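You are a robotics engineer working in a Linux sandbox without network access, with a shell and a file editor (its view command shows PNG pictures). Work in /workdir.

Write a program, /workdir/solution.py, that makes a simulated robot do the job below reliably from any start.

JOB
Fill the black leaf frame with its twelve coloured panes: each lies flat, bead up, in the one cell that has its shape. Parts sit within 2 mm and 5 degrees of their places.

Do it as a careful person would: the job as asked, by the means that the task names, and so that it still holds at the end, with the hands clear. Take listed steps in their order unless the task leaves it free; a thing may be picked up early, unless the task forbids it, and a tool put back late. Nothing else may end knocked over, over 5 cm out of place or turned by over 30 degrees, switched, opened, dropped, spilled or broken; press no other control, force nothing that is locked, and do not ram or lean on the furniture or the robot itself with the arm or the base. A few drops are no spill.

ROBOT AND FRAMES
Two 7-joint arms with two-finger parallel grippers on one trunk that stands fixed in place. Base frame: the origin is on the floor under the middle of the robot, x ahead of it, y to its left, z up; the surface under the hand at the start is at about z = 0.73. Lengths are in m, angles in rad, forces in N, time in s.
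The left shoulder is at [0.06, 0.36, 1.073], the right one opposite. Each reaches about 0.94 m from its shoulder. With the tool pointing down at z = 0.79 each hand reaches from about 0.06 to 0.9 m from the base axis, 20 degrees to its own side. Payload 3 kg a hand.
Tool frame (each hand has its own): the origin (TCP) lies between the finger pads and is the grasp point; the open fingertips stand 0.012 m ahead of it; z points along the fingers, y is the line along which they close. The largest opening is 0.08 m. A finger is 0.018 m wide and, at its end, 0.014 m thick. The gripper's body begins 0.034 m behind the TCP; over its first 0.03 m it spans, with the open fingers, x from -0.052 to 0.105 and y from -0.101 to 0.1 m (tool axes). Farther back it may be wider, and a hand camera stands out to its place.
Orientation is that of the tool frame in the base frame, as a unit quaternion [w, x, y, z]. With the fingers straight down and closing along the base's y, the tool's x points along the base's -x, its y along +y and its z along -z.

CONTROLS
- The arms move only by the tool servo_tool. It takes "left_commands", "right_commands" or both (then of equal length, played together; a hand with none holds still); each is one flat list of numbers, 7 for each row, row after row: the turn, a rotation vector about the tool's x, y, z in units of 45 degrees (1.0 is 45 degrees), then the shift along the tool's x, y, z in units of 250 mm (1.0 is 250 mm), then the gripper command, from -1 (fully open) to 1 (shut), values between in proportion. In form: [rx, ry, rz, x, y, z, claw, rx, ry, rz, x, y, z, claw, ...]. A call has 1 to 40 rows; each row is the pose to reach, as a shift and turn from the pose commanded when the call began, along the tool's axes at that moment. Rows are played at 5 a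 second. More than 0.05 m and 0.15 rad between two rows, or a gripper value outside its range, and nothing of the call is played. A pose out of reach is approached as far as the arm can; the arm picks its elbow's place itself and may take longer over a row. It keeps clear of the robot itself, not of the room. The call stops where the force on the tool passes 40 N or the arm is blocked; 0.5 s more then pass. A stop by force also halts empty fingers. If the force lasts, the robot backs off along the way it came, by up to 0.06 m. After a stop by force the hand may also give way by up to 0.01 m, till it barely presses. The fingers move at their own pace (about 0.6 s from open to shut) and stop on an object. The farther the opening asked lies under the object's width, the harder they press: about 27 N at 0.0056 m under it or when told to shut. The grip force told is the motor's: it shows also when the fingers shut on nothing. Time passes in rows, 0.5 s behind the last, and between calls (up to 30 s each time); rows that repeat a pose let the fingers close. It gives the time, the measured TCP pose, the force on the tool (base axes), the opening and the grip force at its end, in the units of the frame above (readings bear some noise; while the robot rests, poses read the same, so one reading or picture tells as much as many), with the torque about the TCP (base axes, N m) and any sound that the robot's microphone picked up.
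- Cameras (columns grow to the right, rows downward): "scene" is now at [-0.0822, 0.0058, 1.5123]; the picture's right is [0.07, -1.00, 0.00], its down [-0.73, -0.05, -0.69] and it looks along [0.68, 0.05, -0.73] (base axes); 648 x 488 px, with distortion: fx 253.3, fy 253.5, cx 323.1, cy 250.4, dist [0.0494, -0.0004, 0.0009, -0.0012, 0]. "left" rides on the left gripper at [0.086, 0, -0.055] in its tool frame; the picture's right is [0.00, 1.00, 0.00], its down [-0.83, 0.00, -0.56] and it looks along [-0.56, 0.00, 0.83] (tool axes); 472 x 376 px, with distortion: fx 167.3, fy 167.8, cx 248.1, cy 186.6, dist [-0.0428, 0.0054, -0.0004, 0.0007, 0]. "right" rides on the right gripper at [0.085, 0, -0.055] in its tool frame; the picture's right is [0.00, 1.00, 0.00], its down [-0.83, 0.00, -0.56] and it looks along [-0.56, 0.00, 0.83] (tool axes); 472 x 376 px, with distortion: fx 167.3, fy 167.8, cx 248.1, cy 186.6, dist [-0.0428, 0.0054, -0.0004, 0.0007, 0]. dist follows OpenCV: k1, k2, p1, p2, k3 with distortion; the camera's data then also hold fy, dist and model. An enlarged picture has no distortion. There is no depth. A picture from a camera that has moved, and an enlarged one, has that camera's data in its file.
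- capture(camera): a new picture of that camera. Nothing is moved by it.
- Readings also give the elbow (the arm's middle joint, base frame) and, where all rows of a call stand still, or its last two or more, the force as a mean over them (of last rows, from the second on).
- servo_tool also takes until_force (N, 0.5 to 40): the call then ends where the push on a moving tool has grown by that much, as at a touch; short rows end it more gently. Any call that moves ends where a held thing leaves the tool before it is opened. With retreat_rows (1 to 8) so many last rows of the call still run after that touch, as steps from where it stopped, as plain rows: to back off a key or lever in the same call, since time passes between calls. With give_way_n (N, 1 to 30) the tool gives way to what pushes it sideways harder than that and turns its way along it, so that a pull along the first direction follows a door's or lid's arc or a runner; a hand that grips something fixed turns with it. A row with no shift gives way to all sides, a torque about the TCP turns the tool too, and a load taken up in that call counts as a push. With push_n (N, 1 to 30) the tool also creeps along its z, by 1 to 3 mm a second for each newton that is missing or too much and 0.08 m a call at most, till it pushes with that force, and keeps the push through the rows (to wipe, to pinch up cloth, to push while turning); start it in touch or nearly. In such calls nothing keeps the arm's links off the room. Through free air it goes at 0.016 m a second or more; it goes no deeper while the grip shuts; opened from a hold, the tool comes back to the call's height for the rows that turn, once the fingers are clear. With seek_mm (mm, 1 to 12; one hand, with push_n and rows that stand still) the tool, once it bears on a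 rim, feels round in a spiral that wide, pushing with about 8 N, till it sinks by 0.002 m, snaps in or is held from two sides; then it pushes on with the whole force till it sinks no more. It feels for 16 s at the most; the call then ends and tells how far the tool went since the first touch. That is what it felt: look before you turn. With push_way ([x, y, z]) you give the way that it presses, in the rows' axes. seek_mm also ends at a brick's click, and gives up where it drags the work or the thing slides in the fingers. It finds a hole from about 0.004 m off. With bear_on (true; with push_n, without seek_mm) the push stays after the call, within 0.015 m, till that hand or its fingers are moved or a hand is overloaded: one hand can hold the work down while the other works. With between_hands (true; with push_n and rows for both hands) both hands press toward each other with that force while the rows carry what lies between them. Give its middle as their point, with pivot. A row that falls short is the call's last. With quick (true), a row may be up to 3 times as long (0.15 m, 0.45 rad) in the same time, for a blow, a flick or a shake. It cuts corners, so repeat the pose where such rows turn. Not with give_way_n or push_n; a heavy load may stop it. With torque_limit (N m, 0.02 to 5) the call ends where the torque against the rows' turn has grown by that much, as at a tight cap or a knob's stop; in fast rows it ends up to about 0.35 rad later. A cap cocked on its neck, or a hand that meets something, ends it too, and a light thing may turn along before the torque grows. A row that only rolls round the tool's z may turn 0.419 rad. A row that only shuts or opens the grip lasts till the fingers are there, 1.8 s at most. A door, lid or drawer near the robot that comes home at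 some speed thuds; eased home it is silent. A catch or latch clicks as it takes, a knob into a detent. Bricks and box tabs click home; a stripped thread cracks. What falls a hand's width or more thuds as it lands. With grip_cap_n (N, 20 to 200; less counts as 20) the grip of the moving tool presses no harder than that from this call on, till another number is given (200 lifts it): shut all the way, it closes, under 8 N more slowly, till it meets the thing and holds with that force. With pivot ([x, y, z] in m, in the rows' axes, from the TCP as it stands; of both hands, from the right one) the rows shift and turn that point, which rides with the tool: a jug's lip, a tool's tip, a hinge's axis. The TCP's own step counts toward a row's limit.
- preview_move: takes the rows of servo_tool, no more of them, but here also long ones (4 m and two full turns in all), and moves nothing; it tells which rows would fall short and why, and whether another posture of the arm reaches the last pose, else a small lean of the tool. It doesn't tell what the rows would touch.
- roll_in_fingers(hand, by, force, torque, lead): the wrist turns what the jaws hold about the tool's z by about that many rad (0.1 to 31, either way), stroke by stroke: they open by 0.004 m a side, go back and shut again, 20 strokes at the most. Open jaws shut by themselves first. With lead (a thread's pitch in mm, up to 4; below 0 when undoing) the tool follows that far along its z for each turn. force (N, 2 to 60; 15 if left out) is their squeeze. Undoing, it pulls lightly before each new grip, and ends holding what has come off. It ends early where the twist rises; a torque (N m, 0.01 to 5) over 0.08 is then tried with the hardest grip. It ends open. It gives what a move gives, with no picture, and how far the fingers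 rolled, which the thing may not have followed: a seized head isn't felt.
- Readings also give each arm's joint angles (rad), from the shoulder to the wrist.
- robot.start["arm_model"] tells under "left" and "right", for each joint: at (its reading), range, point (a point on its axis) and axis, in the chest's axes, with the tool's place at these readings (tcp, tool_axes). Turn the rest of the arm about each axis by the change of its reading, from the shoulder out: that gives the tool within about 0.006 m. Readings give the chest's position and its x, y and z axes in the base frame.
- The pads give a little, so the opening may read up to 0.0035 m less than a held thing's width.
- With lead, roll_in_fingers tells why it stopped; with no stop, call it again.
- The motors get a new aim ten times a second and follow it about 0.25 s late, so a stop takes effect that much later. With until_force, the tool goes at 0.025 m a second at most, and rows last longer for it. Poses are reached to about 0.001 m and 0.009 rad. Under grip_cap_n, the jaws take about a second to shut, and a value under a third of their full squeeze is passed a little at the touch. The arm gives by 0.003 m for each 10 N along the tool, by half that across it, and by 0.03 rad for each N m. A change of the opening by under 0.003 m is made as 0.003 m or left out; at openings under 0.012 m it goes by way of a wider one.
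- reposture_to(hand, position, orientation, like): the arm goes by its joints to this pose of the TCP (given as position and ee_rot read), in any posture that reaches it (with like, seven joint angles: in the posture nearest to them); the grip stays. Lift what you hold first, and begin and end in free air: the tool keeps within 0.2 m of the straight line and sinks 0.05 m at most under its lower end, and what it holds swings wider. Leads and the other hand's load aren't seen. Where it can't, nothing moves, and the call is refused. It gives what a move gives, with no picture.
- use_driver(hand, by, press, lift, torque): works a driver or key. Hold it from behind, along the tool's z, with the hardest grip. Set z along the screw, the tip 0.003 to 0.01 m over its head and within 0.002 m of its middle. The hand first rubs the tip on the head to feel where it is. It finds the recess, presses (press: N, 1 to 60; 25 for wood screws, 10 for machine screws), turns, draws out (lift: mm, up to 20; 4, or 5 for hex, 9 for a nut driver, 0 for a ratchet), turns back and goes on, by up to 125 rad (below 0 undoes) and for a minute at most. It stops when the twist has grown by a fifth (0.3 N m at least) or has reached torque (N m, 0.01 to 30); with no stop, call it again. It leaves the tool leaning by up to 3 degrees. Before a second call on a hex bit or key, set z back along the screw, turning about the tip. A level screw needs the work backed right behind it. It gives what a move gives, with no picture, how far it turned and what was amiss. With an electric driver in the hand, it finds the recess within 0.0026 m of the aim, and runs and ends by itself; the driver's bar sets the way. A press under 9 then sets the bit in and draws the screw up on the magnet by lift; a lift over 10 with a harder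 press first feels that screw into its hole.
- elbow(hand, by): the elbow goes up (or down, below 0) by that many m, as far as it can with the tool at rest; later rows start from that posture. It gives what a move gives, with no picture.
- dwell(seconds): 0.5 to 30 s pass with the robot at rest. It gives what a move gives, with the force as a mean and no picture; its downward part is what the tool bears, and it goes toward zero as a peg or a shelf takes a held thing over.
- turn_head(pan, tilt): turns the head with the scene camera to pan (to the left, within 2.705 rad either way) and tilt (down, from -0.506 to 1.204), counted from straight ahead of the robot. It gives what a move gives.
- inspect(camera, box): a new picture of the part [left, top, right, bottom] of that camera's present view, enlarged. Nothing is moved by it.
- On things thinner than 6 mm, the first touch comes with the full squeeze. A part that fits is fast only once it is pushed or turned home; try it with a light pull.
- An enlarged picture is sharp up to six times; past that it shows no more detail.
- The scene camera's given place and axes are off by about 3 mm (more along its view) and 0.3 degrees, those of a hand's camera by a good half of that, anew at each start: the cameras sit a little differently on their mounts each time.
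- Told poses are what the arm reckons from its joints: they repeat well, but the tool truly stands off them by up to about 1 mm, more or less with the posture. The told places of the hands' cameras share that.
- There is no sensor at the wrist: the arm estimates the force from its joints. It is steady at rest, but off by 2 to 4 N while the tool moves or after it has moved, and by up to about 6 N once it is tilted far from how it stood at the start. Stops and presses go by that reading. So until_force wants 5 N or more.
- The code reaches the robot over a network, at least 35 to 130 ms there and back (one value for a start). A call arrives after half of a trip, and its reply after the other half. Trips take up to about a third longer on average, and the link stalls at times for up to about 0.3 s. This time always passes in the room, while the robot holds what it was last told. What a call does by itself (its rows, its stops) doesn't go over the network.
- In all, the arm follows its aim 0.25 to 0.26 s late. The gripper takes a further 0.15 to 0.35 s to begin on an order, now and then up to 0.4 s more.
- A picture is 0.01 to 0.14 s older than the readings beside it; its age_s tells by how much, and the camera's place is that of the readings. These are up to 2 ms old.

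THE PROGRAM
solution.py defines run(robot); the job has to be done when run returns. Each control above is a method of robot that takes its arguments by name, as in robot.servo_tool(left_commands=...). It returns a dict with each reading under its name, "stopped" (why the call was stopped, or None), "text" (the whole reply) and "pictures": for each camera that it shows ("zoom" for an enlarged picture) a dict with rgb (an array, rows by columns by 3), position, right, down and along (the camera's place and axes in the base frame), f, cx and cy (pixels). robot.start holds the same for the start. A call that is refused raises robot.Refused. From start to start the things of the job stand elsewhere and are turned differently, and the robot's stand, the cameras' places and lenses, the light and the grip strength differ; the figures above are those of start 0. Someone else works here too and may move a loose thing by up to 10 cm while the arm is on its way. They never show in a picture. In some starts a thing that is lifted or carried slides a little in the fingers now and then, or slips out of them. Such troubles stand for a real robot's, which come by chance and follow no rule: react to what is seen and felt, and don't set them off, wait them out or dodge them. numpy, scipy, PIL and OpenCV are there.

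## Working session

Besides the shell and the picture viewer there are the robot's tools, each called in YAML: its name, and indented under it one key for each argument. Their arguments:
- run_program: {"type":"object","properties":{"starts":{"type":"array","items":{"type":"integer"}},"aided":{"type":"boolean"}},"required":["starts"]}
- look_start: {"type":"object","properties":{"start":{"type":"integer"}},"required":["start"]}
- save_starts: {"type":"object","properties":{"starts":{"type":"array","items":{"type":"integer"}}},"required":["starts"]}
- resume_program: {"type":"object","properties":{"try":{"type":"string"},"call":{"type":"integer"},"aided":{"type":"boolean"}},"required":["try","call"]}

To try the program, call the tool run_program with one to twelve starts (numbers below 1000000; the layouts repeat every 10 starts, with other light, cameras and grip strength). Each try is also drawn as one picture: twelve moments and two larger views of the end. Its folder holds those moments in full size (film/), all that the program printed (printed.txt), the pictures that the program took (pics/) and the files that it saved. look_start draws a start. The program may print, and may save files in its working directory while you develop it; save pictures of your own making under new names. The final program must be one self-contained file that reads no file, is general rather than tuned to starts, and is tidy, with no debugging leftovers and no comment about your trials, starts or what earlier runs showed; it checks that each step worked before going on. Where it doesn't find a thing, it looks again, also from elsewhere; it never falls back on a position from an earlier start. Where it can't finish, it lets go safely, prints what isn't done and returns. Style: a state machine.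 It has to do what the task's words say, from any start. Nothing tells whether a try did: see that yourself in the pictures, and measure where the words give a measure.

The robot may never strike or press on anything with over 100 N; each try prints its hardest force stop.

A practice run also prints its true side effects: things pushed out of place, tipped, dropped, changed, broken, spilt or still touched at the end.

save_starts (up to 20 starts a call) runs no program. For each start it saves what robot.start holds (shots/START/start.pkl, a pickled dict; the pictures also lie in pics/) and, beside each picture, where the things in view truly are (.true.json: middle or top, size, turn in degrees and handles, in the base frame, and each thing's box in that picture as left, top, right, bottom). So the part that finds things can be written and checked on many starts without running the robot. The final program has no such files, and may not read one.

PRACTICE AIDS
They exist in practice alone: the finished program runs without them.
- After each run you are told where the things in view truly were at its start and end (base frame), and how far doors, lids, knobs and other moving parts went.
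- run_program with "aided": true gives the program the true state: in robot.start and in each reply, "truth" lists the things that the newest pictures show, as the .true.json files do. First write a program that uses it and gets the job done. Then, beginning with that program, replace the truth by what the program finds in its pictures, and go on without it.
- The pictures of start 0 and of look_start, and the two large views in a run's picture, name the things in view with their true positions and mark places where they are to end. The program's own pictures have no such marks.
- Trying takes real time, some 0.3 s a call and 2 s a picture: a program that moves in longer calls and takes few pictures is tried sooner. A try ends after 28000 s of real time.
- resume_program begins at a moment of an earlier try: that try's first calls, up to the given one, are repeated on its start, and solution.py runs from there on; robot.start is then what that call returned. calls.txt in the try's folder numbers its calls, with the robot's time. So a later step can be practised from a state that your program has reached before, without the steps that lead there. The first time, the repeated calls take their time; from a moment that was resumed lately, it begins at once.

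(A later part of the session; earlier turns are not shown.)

```bash
cd /workdir && ls && wc -l src/*.py && cat src/a_parts.py src/b_vision.py
```

```text
ba_bead.py
ba_frame.py
ba_pane.py
ba_pane2.py
beads0.pkl
build.py
cells0.pkl
core.py
ed.py
geo_util.py
lg.sh
lib0.py
m.png
m2.png
mont.py
moved.py
panes0.pkl
pics
pv.py
runs
shots
show.py
skel0.pkl
skel1.pkl
solution.py
src
start0
t1.py
t10.py
t11.py
t12.py
t13.py
t14.py
t15.py
t16.py
t17.py
t18.py
t19.py
t2.py
t3.py
t4.py
t5.py
t6.py
t7.py
t8.py
t9.py
t_fine.py
t_fine2.py
t_fine3.py
t_survey.py
viz.py
  207 src/a_parts.py
  340 src/b_vision.py
  217 src/c_arms.py
  121 src/d_plan.py
  472 src/e_job.py
   85 src/z_dev.py
 1442 total
"""Fills the black leaf frame with its twelve coloured panes.

The frame and the panes are found by fitting their outlines to the pictures. A pane is taken by
its bead, measured again in the fingers, lined up over its cell, lowered in and looked at.
Poses are 4 x 4 matrices in the base frame unless said otherwise; lengths are in metres.
"""
import math
from collections import Counter, namedtuple
from functools import partial

import cv2
import numpy as np
from scipy.optimize import least_squares
from scipy.spatial.transform import Rotation

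MM = 0.001
DEG = math.pi / 180

# ------------------------------------------------------------------------------- the parts
# The frame's axes: origin on the floor of the heart cell, y towards the leaf's tip, z up.
# NODES are the corners of the leads' middle lines. A pane has the axes of the frame, with
# the origin under its bead.
NODES = MM * np.array([
#NODES#
])
PANE_LIST = [
    ("right foot", "green", [0, 1, 2, 3, 4, 5]),
    ("right lower", "yellow", [6, 0, 5, 7, 8]),
    ("right middle", "orange", [9, 6, 8, 10, 11]),
    ("right upper", "red", [12, 9, 11, 13, 14, 15]),
    ("right tip", "orange", [16, 12, 15, 17, 18, 19]),
    ("left tip", "red", [20, 16, 19, 21, 22]),
    ("left upper", "yellow", [23, 20, 22, 24, 25]),
    ("left middle", "orange", [26, 23, 25, 27, 28, 29]),
    ("left lower", "yellow", [30, 26, 29, 31, 32, 33]),
    ("left foot", "green", [34, 30, 33, 35, 36]),
    ("heart", "red", [20, 23, 26, 30, 34, 37, 38, 1, 0, 6, 9, 12, 16]),
    ("stem", "brown", [39, 40, 41, 42, 38, 37]),
]
BORDER_NODES = [38, 1, 2, 3, 4, 5, 7, 8, 10, 11, 13, 14, 15, 17, 18, 19, 21, 22, 24, 25, 27,
                28, 29, 31, 32, 33, 35, 36, 34, 37, 39, 40, 41, 42]
STEM_BEAD = MM * np.array([10.45, -74.75])
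HALF_LEAD = 1.96 * MM
CELL_DEPTH = 3.8 * MM
CELL_FLOOR = 5.2 * MM
PLAY = 0.66 * MM
THICKNESS = 4.85 * MM
BEAD_RADIUS = 6.5 * MM
BEAD_WIDTH = 12.0 * MM
BEAD_TOP = 18.7 * MM
BEAD = np.array([(r * math.cos(i * 45 * DEG), r * math.sin(i * 45 * DEG), z)
                 for r, z in ((BEAD_RADIUS, THICKNESS), (BEAD_RADIUS, 15.7 * MM), (4 * MM, BEAD_TOP))
                 for i in range(8)])
HUES = {"red": (1, 16), "orange": (22, 14), "yellow": (45, 16), "green": (80, 28), "brown": (22, 18)}

TABLE_Z = 0.73
WORK_MIDDLE = np.array([0.68, 0.05])
WORK_HALF_SIZE = np.array([0.34, 0.5])


# -------------------------------------------------------------------------------- geometry
def make_pose(position=(0, 0, 0), turn=(0, 0, 0)):
    pose = np.eye(4)
    pose[:3, :3] = Rotation.from_rotvec(turn).as_matrix()
    pose[:3, 3] = position
    return pose


def flat_pose(xy, z, yaw):
    return make_pose((xy[0], xy[1], z), (0, 0, yaw))


def nudged(pose, step):
    """The pose after a shift and a turn along its own axes."""
    return pose @ make_pose(step[:3], step[3:])


def step_between(first, second):
    """The shift and turn, along the first pose's axes, that lead to the second."""
    between = np.linalg.inv(first) @ second
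    return np.r_[between[:3, 3], Rotation.from_matrix(between[:3, :3]).as_rotvec()]


def shifted(pose, shift):
    return make_pose(shift) @ pose


def raised(pose, height):
    return shifted(pose, (0, 0, height))


def placed(pose, points):
    return np.asarray(points) @ pose[:3, :3].T + pose[:3, 3]


def yaw_of(pose):
    return math.atan2(pose[1, 0], pose[0, 0])


def lean_of(pose):
    return math.acos(min(1.0, abs(pose[2, 2])) * np.sign(pose[2, 2]))


def wrapped(angle):
    return (angle + math.pi) % (2 * math.pi) - math.pi


def at_height(points, z):
    return np.c_[points, np.broadcast_to(z, len(points))]


def box_corners(xs, ys, zs):
    return np.array([(x, y, z) for x in xs for y in ys for z in zs])


def left_of(directions):
    return np.stack([-directions[..., 1], directions[..., 0]], -1)


def unit(vectors):
    return vectors / np.linalg.norm(vectors, axis=-1, keepdims=True)


def inset(polygon, margin):
    """An anticlockwise polygon with each side moved inward by the margin."""
    normals = left_of(unit(np.roll(polygon, -1, 0) - polygon))
    before = np.roll(normals, 1, 0)
    return polygon + margin * (normals + before) / (1 + (normals * before).sum(1))[:, None]


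def centroid(polygon):
    following = np.roll(polygon, -1, 0)
    areas = (left_of(polygon) * following).sum(1)
    return ((polygon + following) * areas[:, None]).sum(0) / (3 * areas.sum())


def blunted(polygon):
    """The polygon with its sharp corners cut off, as they are on the panes."""
    corners = []
    for before, corner, after in zip(np.roll(polygon, 1, 0), polygon, np.roll(polygon, -1, 0)):
        back, on = unit(before - corner), unit(after - corner)
        if left_of(on) @ back > 0 and on @ back > 0.4:
            cut = 2.4 * MM / np.linalg.norm(on - back)
            corners += [corner + cut * back, corner + cut * on]
        else:
            corners.append(corner)
    return np.array(corners)


def along_sides(polygon, spacing, skip):
    """Points on a polygon's sides, away from its corners, and the sides' directions."""
    points, directions = [], []
    for start, end in zip(polygon, np.roll(polygon, -1, 0)):
        direction = unit(end - start)
        for distance in np.arange(skip, np.linalg.norm(end - start) - skip, spacing):
            points.append(start + distance * direction)
            directions.append(direction)
    return np.array(points), np.array(directions)


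def prism_faces(polygon, low, high):
    bottom, top = at_height(polygon, low), at_height(polygon, high)
    return [top] + [np.array([bottom[i - 1], bottom[i], top[i], top[i - 1]]) for i in range(len(top))]


def ring_edges(rings, first=0):
    """Points on the level edges of a solid made of stacked anticlockwise rings.

    Returns the points, the edges' directions, and the normals of the faces above and below."""
    edges = []
    for level, ring in list(enumerate(rings))[first:]:
        for side, (start, end) in enumerate(zip(ring, np.roll(ring, -1, 0))):
            direction, length = unit(end - start), np.linalg.norm(end - start)
            above = unit(np.cross(direction, rings[level + 1][side] - start)) if level + 1 < len(rings) else (0, 0, 1)
            below = unit(np.cross(direction, start - rings[level - 1][side])) if level else (0, 0, -1)
            distances = np.arange(0.7 * MM, length - 0.7 * MM, 0.6 * MM)
            edges += [(start + distance * direction, direction, above, below) for distance in distances]
    return np.array(edges, float).transpose(1, 0, 2)


class Pane:
    """The shape of a pane and of its cell."""

    def __init__(self, name, colour, nodes):
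        self.name, self.colour = f"{colour} {name} pane", colour
        self.cell = inset(NODES[nodes], HALF_LEAD)
        self.cell_rim = along_sides(self.cell, 1.0 * MM, 1.0 * MM)
        outline = inset(self.cell, PLAY)
        bead = STEM_BEAD if name == "stem" else centroid(outline)
        self.seat = make_pose((*bead, 0))
        self.outline = blunted(outline - bead)
        self.rim = along_sides(self.outline, 0.6 * MM, 1.5 * MM)
        self.faces = prism_faces(self.outline, 0, THICKNESS)
        self.edges = ring_edges([at_height(self.outline, z) for z in (0, THICKNESS)])
        self.corners = np.r_[at_height(self.outline, 0), BEAD[-8:]]
        self.centre = np.r_[centroid(self.outline), 0]
        self.radius = np.linalg.norm(self.outline, axis=1).max()
        self.long_axis = np.linalg.svd(self.rim[0] - self.rim[0].mean(0), full_matrices=False)[2][0]
        self.is_round = name == "heart"


PANES = [Pane(*entry) for entry in PANE_LIST]
BEAD_EDGES = ring_edges(BEAD.reshape(3, 8, 3), first=1)
BORDER = inset(NODES[BORDER_NODES], -HALF_LEAD)
BORDER_RIM = along_sides(BORDER[::-1], 1.0 * MM, 4 * MM)
BORDER_FACES = prism_faces(BORDER, -3 * MM, CELL_DEPTH)


# ---------------------------------------------------------------------------------- vision
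Fit = namedtuple("Fit", "pose share count covariance")
FREE = 1.0
GOOD_SHARE, SURE_SHARE = 0.65, 0.85


def camera_pose(picture):
    pose = make_pose(picture["position"])
    axes = np.array([picture["right"], picture["down"], picture["along"]]).T
    pose[:3, :3] = Rotation.from_matrix(axes).as_matrix()
    return pose


def sample(image, pixels):
    pixels = pixels.astype(np.float32)
    return cv2.remap(image, pixels[..., 0], pixels[..., 1], cv2.INTER_LINEAR,
                     borderMode=cv2.BORDER_REPLICATE)


class View:
    """An enlarged picture, the camera's pose, and what is known to stand in the way."""

    def __init__(self, picture, mount=np.eye(4)):
        self.told = camera_pose(picture)
        self.pose = self.told @ mount
        self.f, self.centre = picture["f"], np.array([picture["cx"], picture["cy"]])
        rgb = cv2.GaussianBlur(picture["rgb"].astype(np.float32), (0, 0), 0.8)
        self.rgb = rgb * self._white_balance(rgb)
        self.grey = self.rgb.mean(2)
        self.hidden = np.ones(self.grey.shape, np.uint8)
        self.hidden[4:-4, 4:-4] = 0
        self._tints = {}

    @staticmethod
    def _white_balance(rgb):
        pixels = rgb[::4, ::4]
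        high, low = pixels.max(2), pixels.min(2)
        plain = (high - low < 0.2 * high) & (low > 60) & (high < 240)
        if plain.mean() < 0.03:
            return np.float32(1)
        grey = np.median(pixels[plain], axis=0)
        return grey.mean() / grey

    @property
    def eye(self):
        return self.pose[:3, 3]

    def project(self, points):
        seen = (np.asarray(points) - self.eye) @ self.pose[:3, :3]
        return self.centre + self.f * seen[..., :2] / np.maximum(seen[..., 2:], 0.002)

    def pixels_per_metre(self, point):
        return self.f / max(0.02, (point - self.eye) @ self.pose[:3, 2])

    def mask(self, pose, faces=(), solids=()):
        """The pixels covered by flat faces and convex solids that stand at the pose."""
        mask = np.zeros_like(self.hidden)
        shapes = [self.project(placed(pose, face)) for face in faces]
        shapes += [cv2.convexHull(np.float32(self.project(placed(pose, solid)))) for solid in solids]
        for shape in shapes:
            cv2.fillPoly(mask, [np.int32(np.clip(shape, -2e4, 2e4) * 16)], 1, shift=4)
        return mask

    def panes_mask(self, poses):
        mask = np.zeros_like(self.hidden)
        for pane, pose in poses.items():
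            mask |= self.mask(pose, pane.faces, [BEAD])
        return mask

    def tint(self, colour):
        """How strongly each pixel has the colour, from 0 to 1, whatever the light on it."""
        if colour not in self._tints:
            hue, saturation, value = cv2.split(cv2.cvtColor(self.rgb, cv2.COLOR_RGB2HSV))
            middle, width = HUES[colour]
            off = (hue - middle + 180) % 360 - 180
            strength = np.clip(saturation * value / (value + 15) - 0.08, 0, 0.55) / 0.55
            self._tints[colour] = np.float32(strength * np.exp(-np.square(np.square(off / width))))
        return self._tints[colour]

    def discount(self, colour, poses):
        """Takes the panes at these known poses out of the colour's tint."""
        alike = {pane: pose for pane, pose in poses.items() if abs(HUES[pane.colour][0] - HUES[colour][0]) < 10}
        margin = 1 + 2 * int(2 * MM * self.f / (self.eye[2] - TABLE_Z))
        self.tint(colour)[cv2.dilate(self.panes_mask(alike), np.ones((margin, margin))) > 0] = 0

    def from_above(self, image, middle, half_size, pixel):
        """The image laid onto the level plane through the middle: columns along x, rows along y."""
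        xs, ys = (middle[i] + pixel * np.arange(-n, n + 1)
                  for i, n in enumerate(np.int32(np.round(np.broadcast_to(half_size, 2) / pixel))))
        grid = np.stack([*np.meshgrid(xs, ys), np.full((len(ys), len(xs)), middle[2])], -1)
        return sample(image * (self.hidden == 0), self.project(grid)), grid


def edge_pixels(view, pose, points, directions):
    """Where edge points are seen, and the edges' normals there, towards their left side."""
    pixels = view.project(placed(pose, points))
    onward = view.project(placed(pose, points + 0.1 * MM * directions)) - pixels
    return pixels, -left_of(unit(onward))


def covers(mask, pixels):
    columns = np.clip(np.round(pixels[:, 0]), 0, mask.shape[1] - 1).astype(int)
    rows = np.clip(np.round(pixels[:, 1]), 0, mask.shape[0] - 1).astype(int)
    return mask[rows, columns] > 0


def visible_edges(edges, eye):
    """The edges that face the eye, and which of them are outlines, with the solid on their left."""
    points, directions, above, below = edges
    sight = unit(eye - points)
    above, below = (above * sight).sum(1), (below * sight).sum(1)
    seen = (np.maximum(above, below) > 0.17) & ~((np.minimum(above, below) > 0.02) & (np.minimum(above, below) < 0.17))
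    directions = directions * np.where(above > 0.02, 1, -1)[:, None]
    return points[seen], directions[seen], (np.minimum(above, below) <= 0.02)[seen]


def pane_edges(pane, lowest, view, pose):
    """The pane's edges as the camera sees them; its sides show from the lowest height up."""
    eye = placed(np.linalg.inv(pose), view.eye)
    plate, bead = visible_edges(pane.edges, eye), visible_edges(BEAD_EDGES, eye)
    points, directions, outline = (np.concatenate(part) for part in zip(plate, bead))
    points[:, 2] = np.maximum(points[:, 2], lowest)
    on_bead = np.arange(len(points)) >= len(plate[0])
    pixels, normals = edge_pixels(view, pose, points, directions)
    bead_mask = view.mask(pose, solids=[BEAD])
    body_mask = view.mask(pose, prism_faces(pane.outline, lowest, THICKNESS))
    outside = pixels - 2.5 * normals
    outline &= ~covers(body_mask | bead_mask, outside)
    seen = on_bead | (outline | (points[:, 2] == THICKNESS)) & ~covers(bead_mask, pixels)
    return points[seen], directions[seen], outline[seen]


def frame_edges(open_panes, view, pose):
    """The black frame's edges against the floors of the open cells and against the mat."""
    eye = placed(np.linalg.inv(pose), view.eye)
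    points, directions = (np.concatenate(part) for part in zip(BORDER_RIM, *(pane.cell_rim for pane in open_panes)))
    on_border = np.arange(len(points)) < len(BORDER_RIM[0])
    facing = ((eye[:2] - points) * left_of(directions)).sum(1) > 0
    points, directions = at_height(points, np.where(facing, 0, CELL_DEPTH)), at_height(directions, 0)
    pixels, normals = edge_pixels(view, pose, points, directions)
    floor, opening = (view.mask(pose, [at_height(pane.cell, z) for pane in open_panes]) for z in (0, CELL_DEPTH))
    bright = pixels + 2.5 * normals
    seen = np.where(on_border, ~facing & ~covers(view.mask(pose, BORDER_FACES), bright), covers(floor & opening, bright))
    return points[seen], directions[seen], np.ones(seen.sum(), bool)


def find_steps(image, pixels, normals, window):
    """How far along each normal the image steps most steeply, and whether it steps at all.

    In a grey image only a rise counts, in a coloured one any change."""
    offsets = np.arange(-window - 1.5, window + 1.51, 0.5)
    profiles = sample(image, pixels[:, None] + offsets[:, None] * normals[:, None])
    slopes = (profiles[:, 4:] - profiles[:, :-4]) / 2
    if slopes.ndim == 3:
        slopes = np.linalg.norm(slopes, axis=2) / 2
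    offsets = offsets[2:-2]
    peaks = (slopes[:, 1:-1] >= slopes[:, :-2]) & (slopes[:, 1:-1] > slopes[:, 2:])
    merit = peaks * slopes[:, 1:-1] * (1 - 0.5 * (offsets[1:-1] / (window + 1)) ** 2)
    rows, best = np.arange(len(pixels)), merit.argmax(1) + 1
    before, peak, after = (slopes[rows, best + i] for i in (-1, 0, 1))
    fraction = 0.5 * (before - after) / np.minimum(before - 2 * peak + after, -1e-6)
    return offsets[best] + 0.5 * np.clip(fraction, -1, 1), merit.max(1) > 1.3


def fit_edges(view, outline_image, edges, guess, spread, search, hidden=0):
    """Moves the guessed pose until the model's edges lie on those of the picture.

    Wide first rounds, which look as far as the search says, go by the thing's outline in an
    image in which it is bright; narrow last ones by all its edges. The spread is the guess's
    covariance. The share of the edges' points that agree in the end rates the fit."""
    hidden = cv2.dilate(view.hidden | hidden, np.ones((5, 5)))
    prior = np.linalg.inv(spread)
    widest = search * view.pixels_per_metre(guess[:3, 3])
    wide = [window for window in widest * 0.62 ** np.array([0, 0, 1, 2, 3, 4, 5]) if window > 2.5]
    pose = guess
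    for index, window in enumerate(wide + [3.0, 2.0, 2.0]):
        points, directions, outline = edges(view, pose)
        pixels, normals = edge_pixels(view, pose, points, directions)
        by_outline = index < len(wide) and outline_image is not None
        seen = ~covers(hidden, pixels) & (outline | (not by_outline))
        if seen.sum() < 20:
            return Fit(guess, 0.0, 0, spread)
        points, pixels, normals = points[seen], pixels[seen], normals[seen]
        offsets, found = find_steps(outline_image if by_outline else view.rgb, pixels, normals, window)
        goals = (pixels * normals).sum(1) + offsets
        noise = 0.12 * window * math.sqrt(len(points) / 25)
        for _ in range(3):
            camera = np.linalg.inv(view.pose) @ pose
            rays = placed(camera, points)
            misses = goals - (view.project(placed(pose, points)) * normals).sum(1)
            pull = np.c_[normals, -(normals * rays[:, :2]).sum(1) / rays[:, 2]] * view.f / rays[:, 2:]
            pull = pull @ camera[:3, :3]
            slopes = np.c_[pull, np.cross(points, pull)]
            weights = found / (1 + (misses / (0.3 * window)) ** 2) ** 1.5 / noise ** 2
            information = slopes.T @ (slopes * weights[:, None]) + prior
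            gradient = slopes.T @ (weights * misses) - prior @ step_between(guess, pose)
            pose = nudged(pose, np.linalg.solve(information, gradient))
    agreement = found * np.clip(1.4 - np.abs(misses), 0, 1)
    return Fit(pose, float(agreement.mean()), int(agreement.sum()), np.linalg.inv(information))


def fit_pane(view, pane, guess, spread, search, hidden=0, lowest=0.0, by_colour=True):
    image = 100 * view.tint(pane.colour) if by_colour else None
    return fit_edges(view, image, partial(pane_edges, pane, lowest), guess, spread, search, hidden)


def best_of(fits):
    return max(fits, key=lambda fit: fit.share * min(1.0, fit.count / 60))


def improved(view, pane, fit, spread, doubt, restarts):
    """The best fit from starts scattered round this one by the doubt, a covariance."""
    random = np.random.default_rng(0)
    for _ in range(restarts):
        if fit.share > SURE_SHARE:
            break
        start = nudged(fit.pose, random.multivariate_normal(np.zeros(6), doubt))
        fit = best_of([fit, fit_pane(view, pane, start, spread, 1.5 * MM, by_colour=False)])
    return fit


def fit_frame(view, open_panes, guess, spread, search, hidden=0):
    return fit_edges(view, view.grey, partial(frame_edges, open_panes), guess, spread, search, hidden)


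def spread_of(*deviations):
    """The covariance of a pose from its deviations along and about its axes."""
    return np.diag(np.square(deviations))


def lying(height_spread, lean_spread=0.001):
    """The spread of a thing that lies anywhere on a level surface."""
    return spread_of(FREE, FREE, height_spread, lean_spread, lean_spread, FREE)


def best_match(image, shape, field):
    """Where the image correlates best with the shape, within the shape's field."""
    weights = np.float32(field / field.sum())
    kernel = weights * (shape - (weights * shape).sum())
    mean, square, product = (cv2.matchTemplate(picture, np.float32(window), cv2.TM_CCORR)
                             for picture, window in ((image, weights), (image * image, weights), (image, kernel)))
    variance = np.maximum(square - mean * mean, 0) + 0.002
    scores = product / np.sqrt(variance * (kernel * shape).sum())
    _, score, _, (column, row) = cv2.minMaxLoc(scores)
    return score, row + shape.shape[0] // 2, column + shape.shape[1] // 2


def match_pane(view, pane, spot, distance, turns, pixel):
    """Scores and poses of the pane, best first, with its bead within the distance of the spot."""
    half = int((max(pane.radius, 35 * MM) + 14 * MM) / pixel)
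    image, grid = view.from_above(view.tint(pane.colour), spot, half * pixel + distance, pixel)
    eye, margin = view.eye - spot, np.ones((2 * int(4 * MM / pixel) + 1,) * 2)
    matches = []
    for turn in turns:
        shadows = [eye[:2] + (points[:, :2] - eye[:2]) * eye[2] / (eye[2] - points[:, 2:])
                   for points in (placed(turn, face) for face in pane.faces + [BEAD])]
        shadows[-1] = cv2.convexHull(np.float32(shadows[-1]))
        fine = np.zeros((3 * (2 * half + 1),) * 2, np.uint8)
        for shadow in shadows:
            cv2.fillPoly(fine, [np.int32(16 * (3 * (shadow / pixel + half) + 1))], 255, shift=4)
        shape = cv2.resize(fine, None, fx=1 / 3, fy=1 / 3, interpolation=cv2.INTER_AREA) / np.float32(255)
        score, row, column = best_match(image, shape, cv2.dilate(shape, margin) > 0.3)
        matches.append((score, shifted(turn, grid[row, column])))
    return sorted(matches, key=lambda match: -match[0])


def spun(pose, angles):
    """The pose's orientation, turned about its own z by each of the angles in degrees."""
    return [shifted(pose, -pose[:3, 3]) @ make_pose(turn=(0, 0, angle * DEG)) for angle in angles]


def locate_pane(view, pane, expected, distance):
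    """The best fit of a pane that lies about as expected."""
    angles = range(0, 360, 7) if pane.is_round else range(-12, 13, 4)
    matches = match_pane(view, pane, expected[:3, 3], distance, spun(expected, angles), 1 * MM)
    spread = lying(2 * MM, 0.02)
    fit = best_of([fit_pane(view, pane, pose, spread, 2.5 * MM, by_colour=by_colour)
                   for _, pose in matches[:None if pane.is_round else 2] for by_colour in (True, False)])
    return improved(view, pane, fit, spread, spread_of(1.5 * MM, 1.5 * MM, 1.5 * MM, 0.01, 0.01, 0.02), 25)


def locate_fallen_pane(view, pane, spot):
    """The best fit of a pane near the spot on the table that may lean on other things."""
    leans = [make_pose(turn=lean * DEG * np.array([math.cos(way), math.sin(way), 0]))
             for lean, count in ((0, 1), (17, 6), (34, 12)) for way in np.arange(count) * 2 * math.pi / count]
    turns = [turn for lean in leans for turn in spun(lean, range(0, 360, 12))]
    matches = [match for height in (5 * MM, 15 * MM)
               for match in match_pane(view, pane, spot + (0, 0, height), 35 * MM, turns, 2 * MM)[:15]]
    spread = lying(8 * MM, 0.3)
    fit = best_of([fit_pane(view, pane, pose, spread, 3 * MM, by_colour=by_colour)
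                   for _, pose in matches for by_colour in (True, False)])
    return improved(view, pane, fit, spread, spread_of(2 * MM, 2 * MM, 3 * MM, 0.1, 0.1, 0.05), 80)


def colour_patches(view, colour, middle, half_size):
    """Where patches of the colour lie around the middle, the strongest first."""
    tint, grid = view.from_above(view.tint(colour), middle, half_size, 2 * MM)
    blobs = cv2.GaussianBlur(tint, (0, 0), 4) - cv2.GaussianBlur(tint, (0, 0), 15)
    for _ in range(8):
        _, strength, _, (column, row) = cv2.minMaxLoc(blobs)
        if strength > 0.15:
            cv2.circle(blobs, (column, row), 20, 0, -1)
            yield grid[row, column]


def find_panes(views, panes, middle, half_size, taken=()):
    """The rough poses of those panes that the views show lying flat around the middle."""
    turns = spun(np.eye(4), range(0, 360, 10))
    candidates = [(*match_pane(view, pane, patch, 36 * MM, turns, 2 * MM)[0], pane)
                  for view in views for pane in panes for patch in colour_patches(view, pane.colour, middle, half_size)]
    found, taken = {}, list(taken)
    for score, pose, pane in sorted(candidates, key=lambda candidate: -candidate[0]):
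        centre = placed(pose, pane.centre)
        if score > 0.7 and pane not in found and all(math.dist(centre[:2], t[:2]) > 20 * MM for t in taken):
            found[pane] = pose
            taken.append(centre)
    return found


def find_frame(views, open_panes, table_z):
    """The best fit of the frame anywhere on the table, turned in any way."""
    pixel, half, z = 2 * MM, 78, table_z + CELL_FLOOR
    fits = []
    for view in views:
        light, grid = view.from_above(view.rgb.max(2), (*WORK_MIDDLE, z + CELL_DEPTH),
                                      WORK_HALF_SIZE + 0.1, pixel / 2)
        around = cv2.morphologyEx(light, cv2.MORPH_CLOSE, np.ones((13, 13)))
        leads = cv2.GaussianBlur((around - light) / (around + 20), (0, 0), 1.2)[::2, ::2]
        matches = []
        for yaw in np.arange(0, 360, 4) * DEG:
            nodes = placed(make_pose(turn=(0, 0, yaw)), at_height(NODES, 0))[:, :2] / pixel + half
            shape = np.zeros((2 * half + 1,) * 2, np.uint8)
            cv2.polylines(shape, [np.int32(16 * nodes[entry[2]]) for entry in PANE_LIST], True, 1, 2, shift=4)
            score, row, column = best_match(leads, shape, cv2.dilate(shape, np.ones((11, 11))))
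            matches.append((score, flat_pose(grid[2 * row, 2 * column], z, yaw)))
        guess = max(matches, key=lambda match: match[0])[1]
        fits.append(fit_frame(view, open_panes, guess, lying(1 * MM), 4 * MM))
    return max(fits, key=lambda fit: fit.count)
```

```bash
cd /workdir && cat src/c_arms.py src/d_plan.py
```

```text
# ------------------------------------------------------------------------------------ arms
DOWN = make_pose(turn=(0, math.pi, 0))
SHOULDER = np.array([0.06, 0.36, 1.073])
PARKED = np.array([0.36, 0.54, 1.02])
FLANGE, WRIST_OFFSET, WRIST_REACH, UPRIGHT_REACH = 0.207, 0.088, 0.7194, 0.785
ROLL_MIDDLE, ROLL_RANGE = -45 * DEG, 154 * DEG
OPENING = 20 * MM
# Hands turn only within this box, clear of what stands at the sides of the table.
TURNING_BOX = (np.array([0.0, -0.22, 0.0]), np.array([0.78, 0.22, 2.0]))


def zoom_box(camera, pose, points):
    """The box around the points in the plain picture of a camera that stands at the pose."""
    seen = placed(np.linalg.inv(pose), points)
    rays = np.clip(seen[:, :2] / np.maximum(seen[:, 2:], 0.01), -2, 2)
    lens = np.array([[camera["f"], 0, camera["cx"]], [0, camera.get("fy", camera["f"]), camera["cy"]], [0, 0, 1]])
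    pixels = cv2.projectPoints(at_height(rays, 1), np.zeros(3), np.zeros(3), lens,
                               np.array(camera.get("dist", [0] * 5), float))[0][:, 0]
    size = np.array(camera["rgb"].shape[1::-1])
    low = np.clip(pixels.min(0), 0, size - 41)
    return [int(value) for value in (*low, *np.clip(pixels.max(0), low + 40, size - 1))]


def around(point, radius):
    angles = np.arange(0, 360, 30) * DEG
    return point + radius * np.c_[np.cos(angles), np.sin(angles), 0 * angles]


def hand_solids(opening):
    """Convex solids, in the tool's axes, that cover what the hand's camera sees of the hand."""
    solids = [box_corners((-0.05, 0.022), (-0.11, 0.11), (-0.06, -0.034))]
    for side in (-1, 1):
        def across(*distances):
            return side * (opening / 2 + np.array(distances))
        solids.append(box_corners((-0.009, 0.009), across(-0.002, 0.0145), (-0.007, 0.0097)))
        solids.append(np.r_[box_corners((-0.012, 0.012), across(0.005, 0.016), [-0.003]),
                            box_corners((-0.012, 0.012), across(0.002, 0.035), [-0.036])])
    return solids


class Arm:
    """One arm, with its gripper and its camera."""

    def __init__(self, robot, name):
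        self.robot, self.name = robot, name
        self.side = 1 if name == "left" else -1
        self.shoulder = SHOULDER * (1, self.side, 1)
        self.parked = make_pose(PARKED * (1, self.side, 1)) @ DOWN
        self.reading = robot.start
        self.reading_error = np.zeros(3)
        self.aim = self.pose
        self.claw = -1.0
        self.camera = robot.start["pictures"][name]
        self.camera_in_tool = np.linalg.inv(self.pose) @ camera_pose(self.camera)
        self.mount = np.eye(4)
        self.is_calibrated = False

    @property
    def pose(self):
        w, x, y, z = self.reading[f"{self.name}_ee_rot"]
        return make_pose(self.reading[f"{self.name}_position"] + self.reading_error,
                         Rotation.from_quat((x, y, z, w)).as_rotvec())

    @property
    def width(self):
        return self.reading[f"{self.name}_width"]

    @property
    def holds_bead(self):
        return self.claw > 0.9 and -4 * MM < self.width - BEAD_WIDTH < 2 * MM

    @property
    def is_wound_up(self):
        """Whether the forearm has rolled so far that the wrist is near the end of its range."""
        return abs(self.reading[f"{self.name}_joint angles"][4]) > 1.8

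    def is_at(self, pose):
        step = step_between(pose, self.pose)
        return np.linalg.norm(step[:3]) < 2.5 * MM and np.linalg.norm(step[3:]) < 0.03

    def bearing(self, pose):
        return math.atan2(pose[1, 3] - self.shoulder[1], pose[0, 3] - self.shoulder[0])

    def roll(self, pose):
        """How far the wrist is turned from the middle of its range."""
        return wrapped(math.atan2(-pose[0, 1], pose[1, 1]) - self.bearing(pose) - self.side * ROLL_MIDDLE)

    def heading(self, pose):
        """The hand's turn about the vertical, counted through the wrist's range."""
        return self.bearing(pose) + self.side * ROLL_MIDDLE + self.roll(pose)

    def spare_reach(self, pose):
        wrist = pose[:3, 3] - FLANGE * pose[:3, 2] - self.shoulder
        along = wrist @ pose[:3, 2]
        return WRIST_REACH - math.hypot(along, math.sqrt(max(wrist @ wrist - along ** 2, 0)) - WRIST_OFFSET)

    def lean(self, pose):
        """The pose's orientation with its heading taken out."""
        return make_pose(turn=(0, 0, -self.heading(pose))) @ shifted(pose, -pose[:3, 3])

    def line(self, start, goal):
        """Rows from the start to the goal, turning the way that the wrist allows."""
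        shift, turn = goal[:3, 3] - start[:3, 3], self.heading(goal) - self.heading(start)
        lean = step_between(self.lean(start), self.lean(goal))
        count = math.ceil(max(np.linalg.norm(shift) / 0.03, (abs(turn) + np.linalg.norm(lean)) / 0.12) - 0.001)
        return [make_pose(start[:3, 3] + part * shift, (0, 0, self.heading(start) + part * turn))
                @ nudged(self.lean(start), part * lean) for part in np.arange(1, count + 1) / max(count, 1)]

    def route(self, start, goal, is_loaded=False):
        """Rows from the start to the goal by way of the turning box, where an empty hand is upright."""
        stops, step = [start, goal], step_between(start, goal)
        if np.linalg.norm(step[:3]) > 0.04 or np.linalg.norm(step[3:]) > 0.2:
            for pose in (start, goal):
                place = np.clip(pose[:3, 3], *TURNING_BOX)
                outward = (place - self.shoulder) * (1, 1, 0)
                place -= unit(outward) * max(0, np.linalg.norm(outward) - UPRIGHT_REACH)
                stops.insert(-1, make_pose(place, (0, 0, self.heading(pose))) @ (self.lean(goal) if is_loaded else DOWN))
        return [row for first, second in zip(stops, stops[1:]) for row in self.line(first, second)]

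    def commands(self, poses):
        """The poses as rows from the present aim; their turns run on past half a turn."""
        rows, last = [], np.zeros(3)
        for pose in poses:
            shift, turn = np.split(step_between(self.aim, pose), 2)
            last = turn - 2 * math.pi * unit(turn) if turn @ last < -2 else turn
            rows += [*last / (45 * DEG), *shift / 0.25, self.claw]
        return {f"{self.name}_commands": [float(value) for value in rows]}

    def would_reach(self, poses):
        stride = math.ceil(len(poses) / 40)
        preview = self.robot.preview_move(**self.commands(poses[::-stride][::-1]))
        return not any("would fall short" in key for key in preview)

    def follow(self, poses, **options):
        """Plays the poses as rows. False if the arm was stopped on the way."""
        for first in range(0, len(poses), 25):
            rows = poses[first:first + 25]
            self.reading = self.robot.servo_tool(**self.commands(rows), **options)
            if self.reading["stopped"]:
                self.aim = self.pose
                return False
            self.aim = rows[-1]
        return True

    def travel(self, goal, straight=False, **options):
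        """Moves through free air. False if the goal isn't reached."""
        for _ in range(2):
            rows = self.line(self.aim, goal) if straight else self.route(self.aim, goal, self.holds_bead)
            if not self.follow(rows + [goal], **options):
                return False
            if self.is_at(goal):
                return True
            self.aim = self.pose
        return False

    def rise_to(self, z):
        return self.aim[2, 3] >= z or self.travel(raised(self.aim, z - self.aim[2, 3]), straight=True)

    def park(self, straight):
        """Goes to the arm's own side; by its joints where the wrist is wound up."""
        self.rise_to(TABLE_Z + (0.15 if self.is_wound_up else 0.06))
        if self.is_wound_up or not (self.is_at(self.parked) or self.travel(self.parked, straight)):
            self.rise_to(TABLE_Z + 0.15)
            self.reading = self.robot.reposture_to(
                hand=self.name, position=self.parked[:3, 3].tolist(), orientation=[0, 0, 1, 0],
                like=list(self.robot.start[f"{self.name}_joint angles"]))
            self.aim = self.pose
        return self.is_at(self.parked)

    def grip(self, opening):
        self.claw = 1 - opening / 0.04
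        self.follow([self.aim] * 3)

    def look(self, points):
        """An enlarged view of the points, and the tool's pose as the camera's place tells it.

        The hand has to be free: the aim, as reckoned here, is drawn towards that pose."""
        box = zoom_box(self.camera, self.pose @ self.camera_in_tool, points)
        view = View(self.robot.inspect(camera=self.name, box=box)["pictures"]["zoom"], self.mount)
        tool = view.told @ np.linalg.inv(self.camera_in_tool)
        view.hidden |= view.mask(tool, solids=hand_solids(self.width))
        if self.is_calibrated:
            self.aim = nudged(self.aim, 0.5 * step_between(self.aim, tool))
        return view, tool

    def calibrate(self, sightings):
        """Finds how the camera sits on the hand, and what the position readings lack.

        sightings: (tool pose as read, view, fit) of one level thing.
        Returns that thing's pose, or None if the sightings don't agree."""
        first = sightings[0][2].pose
        level = flat_pose(first[:2, 3], first[2, 3], yaw_of(first))
        arm_noise = spread_of(*[0.25 * MM] * 3, *[0.001] * 3)
        weights = [np.linalg.inv(np.linalg.cholesky(fit.covariance + arm_noise)) for _, _, fit in sightings]

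        def misfits(values):
            mount, thing = nudged(np.eye(4), values[:6]), nudged(level, values[6:])
            seen = [weight @ step_between(thing, view.told @ mount @ np.linalg.inv(view.pose) @ fit.pose)
                    for weight, (_, view, fit) in zip(weights, sightings)]
            return np.concatenate([*seen, values[:3] / (2.5 * MM), values[3:6] / 0.004, values[9:11] / 0.001,
                                   [(thing[2, 3] - TABLE_Z - CELL_FLOOR) / (1 * MM)]])

        def gaps(values):
            told = [view.told[:3, 3] - placed(tool, values[:3]) - values[3:] for tool, view, _ in sightings]
            return np.concatenate([*told, 0.3 * values[3:]]) / MM

        values = least_squares(misfits, np.zeros(12), x_scale=MM).x
        self.miss = np.abs(misfits(values)).max()
        if np.abs(misfits(values)).max() > 6:
            return None
        places = least_squares(gaps, np.zeros(6), x_scale=MM).x
        self.mount, self.is_calibrated = nudged(np.eye(4), values[:6]), True
        self.camera_in_tool[:3, 3], self.reading_error = places[:3], places[3:]
        self.aim = shifted(self.aim, self.reading_error)
        return nudged(level, values[6:])


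# -------------------------------------------------------------------------------- planning
# A hold is the tool's pose in a pane's axes. In a grip, the jaws close on two flats of the bead.
Hold = namedtuple("Hold", "heading tilt pose is_grip")
Plan = namedtuple("Plan", "cost arm pane hold stage")
HOVER = 30 * MM
CARRY_HEIGHT = 35 * MM
SIDE_LIMIT = 0.37
DRAG_TILT, DRAG_LENGTH = 40 * DEG, 50 * MM
FINGERTIP = np.array([-0.009, 0, 0.012])
HAND_BOXES = np.array([[(-0.009, -0.024, -0.034), (0.009, 0.024, 0.012)],
                       [(-0.052, -0.101, -0.064), (0.105, 0.101, -0.034)]])
HAND_CORNERS = np.concatenate([box_corners(*box.T) for box in HAND_BOXES])
HAND_BODY = box_corners((-0.035, 0.035), (-0.101, 0.101), [-0.034])


def tilted(heading, tilt):
    """The tool pointing down, then tilted so that its camera's side rises."""
    return make_pose(turn=(0, 0, heading)) @ make_pose(turn=(0, tilt, 0)) @ DOWN


def bead_hold(heading, tilt):
    height = THICKNESS + 1.8 * MM + FINGERTIP @ (-abs(math.sin(tilt)), 0, math.cos(tilt))
    return Hold(heading, tilt, raised(tilted(heading, tilt), height), True)


def fingertip_hold(heading, spot):
    pose = shifted(tilted(heading, DRAG_TILT), (*spot, THICKNESS)) @ make_pose(-FINGERTIP)
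    return Hold(heading, DRAG_TILT, pose, False)


HOLDS = [bead_hold((22.5 + 45 * i) * DEG, tilt * DEG) for i in range(8) for tilt in (0, -10, 10, 20, 30, 38, 45)]


def over(pose, height):
    """The pane's pose, moved along its bead till it is higher by that much."""
    return pose @ make_pose((0, 0, height / pose[2, 2]))


def hold_cost(pane, hold):
    """Upright holds are best, and those in which the pane lies across the camera's view."""
    across = abs(pane.long_axis @ (-math.sin(hold.heading), math.cos(hold.heading)))
    return 1.5 * abs(hold.tilt) + (0 if pane.is_round else 0.6 * (1 - across))


def beads_of(poses):
    return np.concatenate([placed(pose, BEAD) for pose in poses] + [np.zeros((1, 3))])


def hand_cost(arm, tool, beads):
    """What speaks against the hand standing there; infinite where it can't."""
    spare = min(arm.spare_reach(tool), arm.spare_reach(raised(tool, HOVER)))
    lowest = placed(tool, HAND_CORNERS)[:, 2].min() - TABLE_Z
    if spare < 2 * MM or abs(arm.roll(tool)) > ROLL_RANGE or lowest < 2 * MM:
        return math.inf
    points = (beads - tool[:3, 3]) @ tool[:3, :3]
    outside = np.maximum(HAND_BOXES[:, :1] - points, points - HAND_BOXES[:, 1:])
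    clearance = np.linalg.norm(np.maximum(outside, 0), axis=2).min()
    if clearance < 1.5 * MM:
        return math.inf
    overhang = np.abs(placed(tool, HAND_BODY)[:, 1]).max() - SIDE_LIMIT
    return 0.4 * max(0, 1 - spare / (12 * MM)) + max(0, 1 - clearance / (6 * MM)) + 8 * max(0, overhang)


def transfers(ways, pane, start, goal, beads):
    """(cost, arm, hold) for each of the ways that can take the pane from the start to the goal."""
    options = []
    for extra, arm, hold in ways:
        cost = extra + hold_cost(pane, hold) + hand_cost(arm, start @ hold.pose, beads)
        if cost < math.inf:
            cost += hand_cost(arm, goal @ hold.pose, beads)
        if cost < math.inf:
            turn = abs(arm.heading(goal @ hold.pose) - arm.heading(start @ hold.pose))
            options.append((cost + 0.03 * turn, arm, hold))
    return options


def direct_plans(arms, pane, pose, seat, beads):
    """Plans that take the pane straight to its cell, where a tilted hand counts double."""
    ways = [(1.5 * abs(hold.tilt), arm, hold) for arm in arms for hold in HOLDS]
    return [Plan(cost, arm, pane, hold, None) for cost, arm, hold in transfers(ways, pane, pose, seat, beads)]


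def staged_plans(arms, pane, pose, seat, beads, stages):
    """Plans that first move the pane to a stage from which it can be taken to its cell."""
    ways = [(0.9, arm, hold) for arm in arms for hold in HOLDS if hand_cost(arm, pose @ hold.pose, beads) < math.inf]
    onward = [min((plan.cost for plan in direct_plans(arms, pane, stage, seat, beads)), default=math.inf)
              for stage in (stages if ways else [])]
    plans = []
    for way in ways:
        options = [Plan(cost + rest, arm, pane, hold, stage) for stage, rest in zip(stages, onward) if rest < math.inf
                   for cost, arm, hold in transfers([way], pane, pose, stage, beads)]
        plans += sorted(options, key=lambda plan: plan.cost)[:3]
    return plans


def drag_plans(arms, pane, pose, beads):
    """Plans that draw a pane whose bead is out of reach towards a shoulder, by a spot on its glass."""
    if any(math.dist(pose[:2, 3], arm.shoulder[:2]) < UPRIGHT_REACH + DRAG_LENGTH for arm in arms):
        return []
    points, directions = pane.rim
    spots = (points + 4 * MM * left_of(directions))[::4]
    spots = [spot for spot in spots if np.linalg.norm(points - spot, axis=1).min() > 3.9 * MM]
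    beads, plans = np.r_[beads, placed(pose, BEAD)], []
    for arm in arms:
        way = arm.bearing(pose) + math.pi
        stage = shifted(pose, DRAG_LENGTH * np.array([math.cos(way), math.sin(way), 0]))
        for spot in spots:
            hold = fingertip_hold(way - yaw_of(pose), spot)
            cost = 2.6 + 5 * math.dist(spot, pane.centre[:2]) + hand_cost(arm, pose @ hold.pose, beads)
            if cost < math.inf:
                plans.append(Plan(cost, arm, pane, hold, stage))
    return sorted(plans, key=lambda plan: plan.cost)[:5]


def misfit(pane, pose, seat):
    """How far the pane's outline, seen from above, stands out over that of a centred pane."""
    points, directions = pane.rim
    moved = placed(np.linalg.inv(seat) @ pose, at_height(points, 0))[:, :2] - points
    return -(moved * left_of(directions)).sum(1).min()
```

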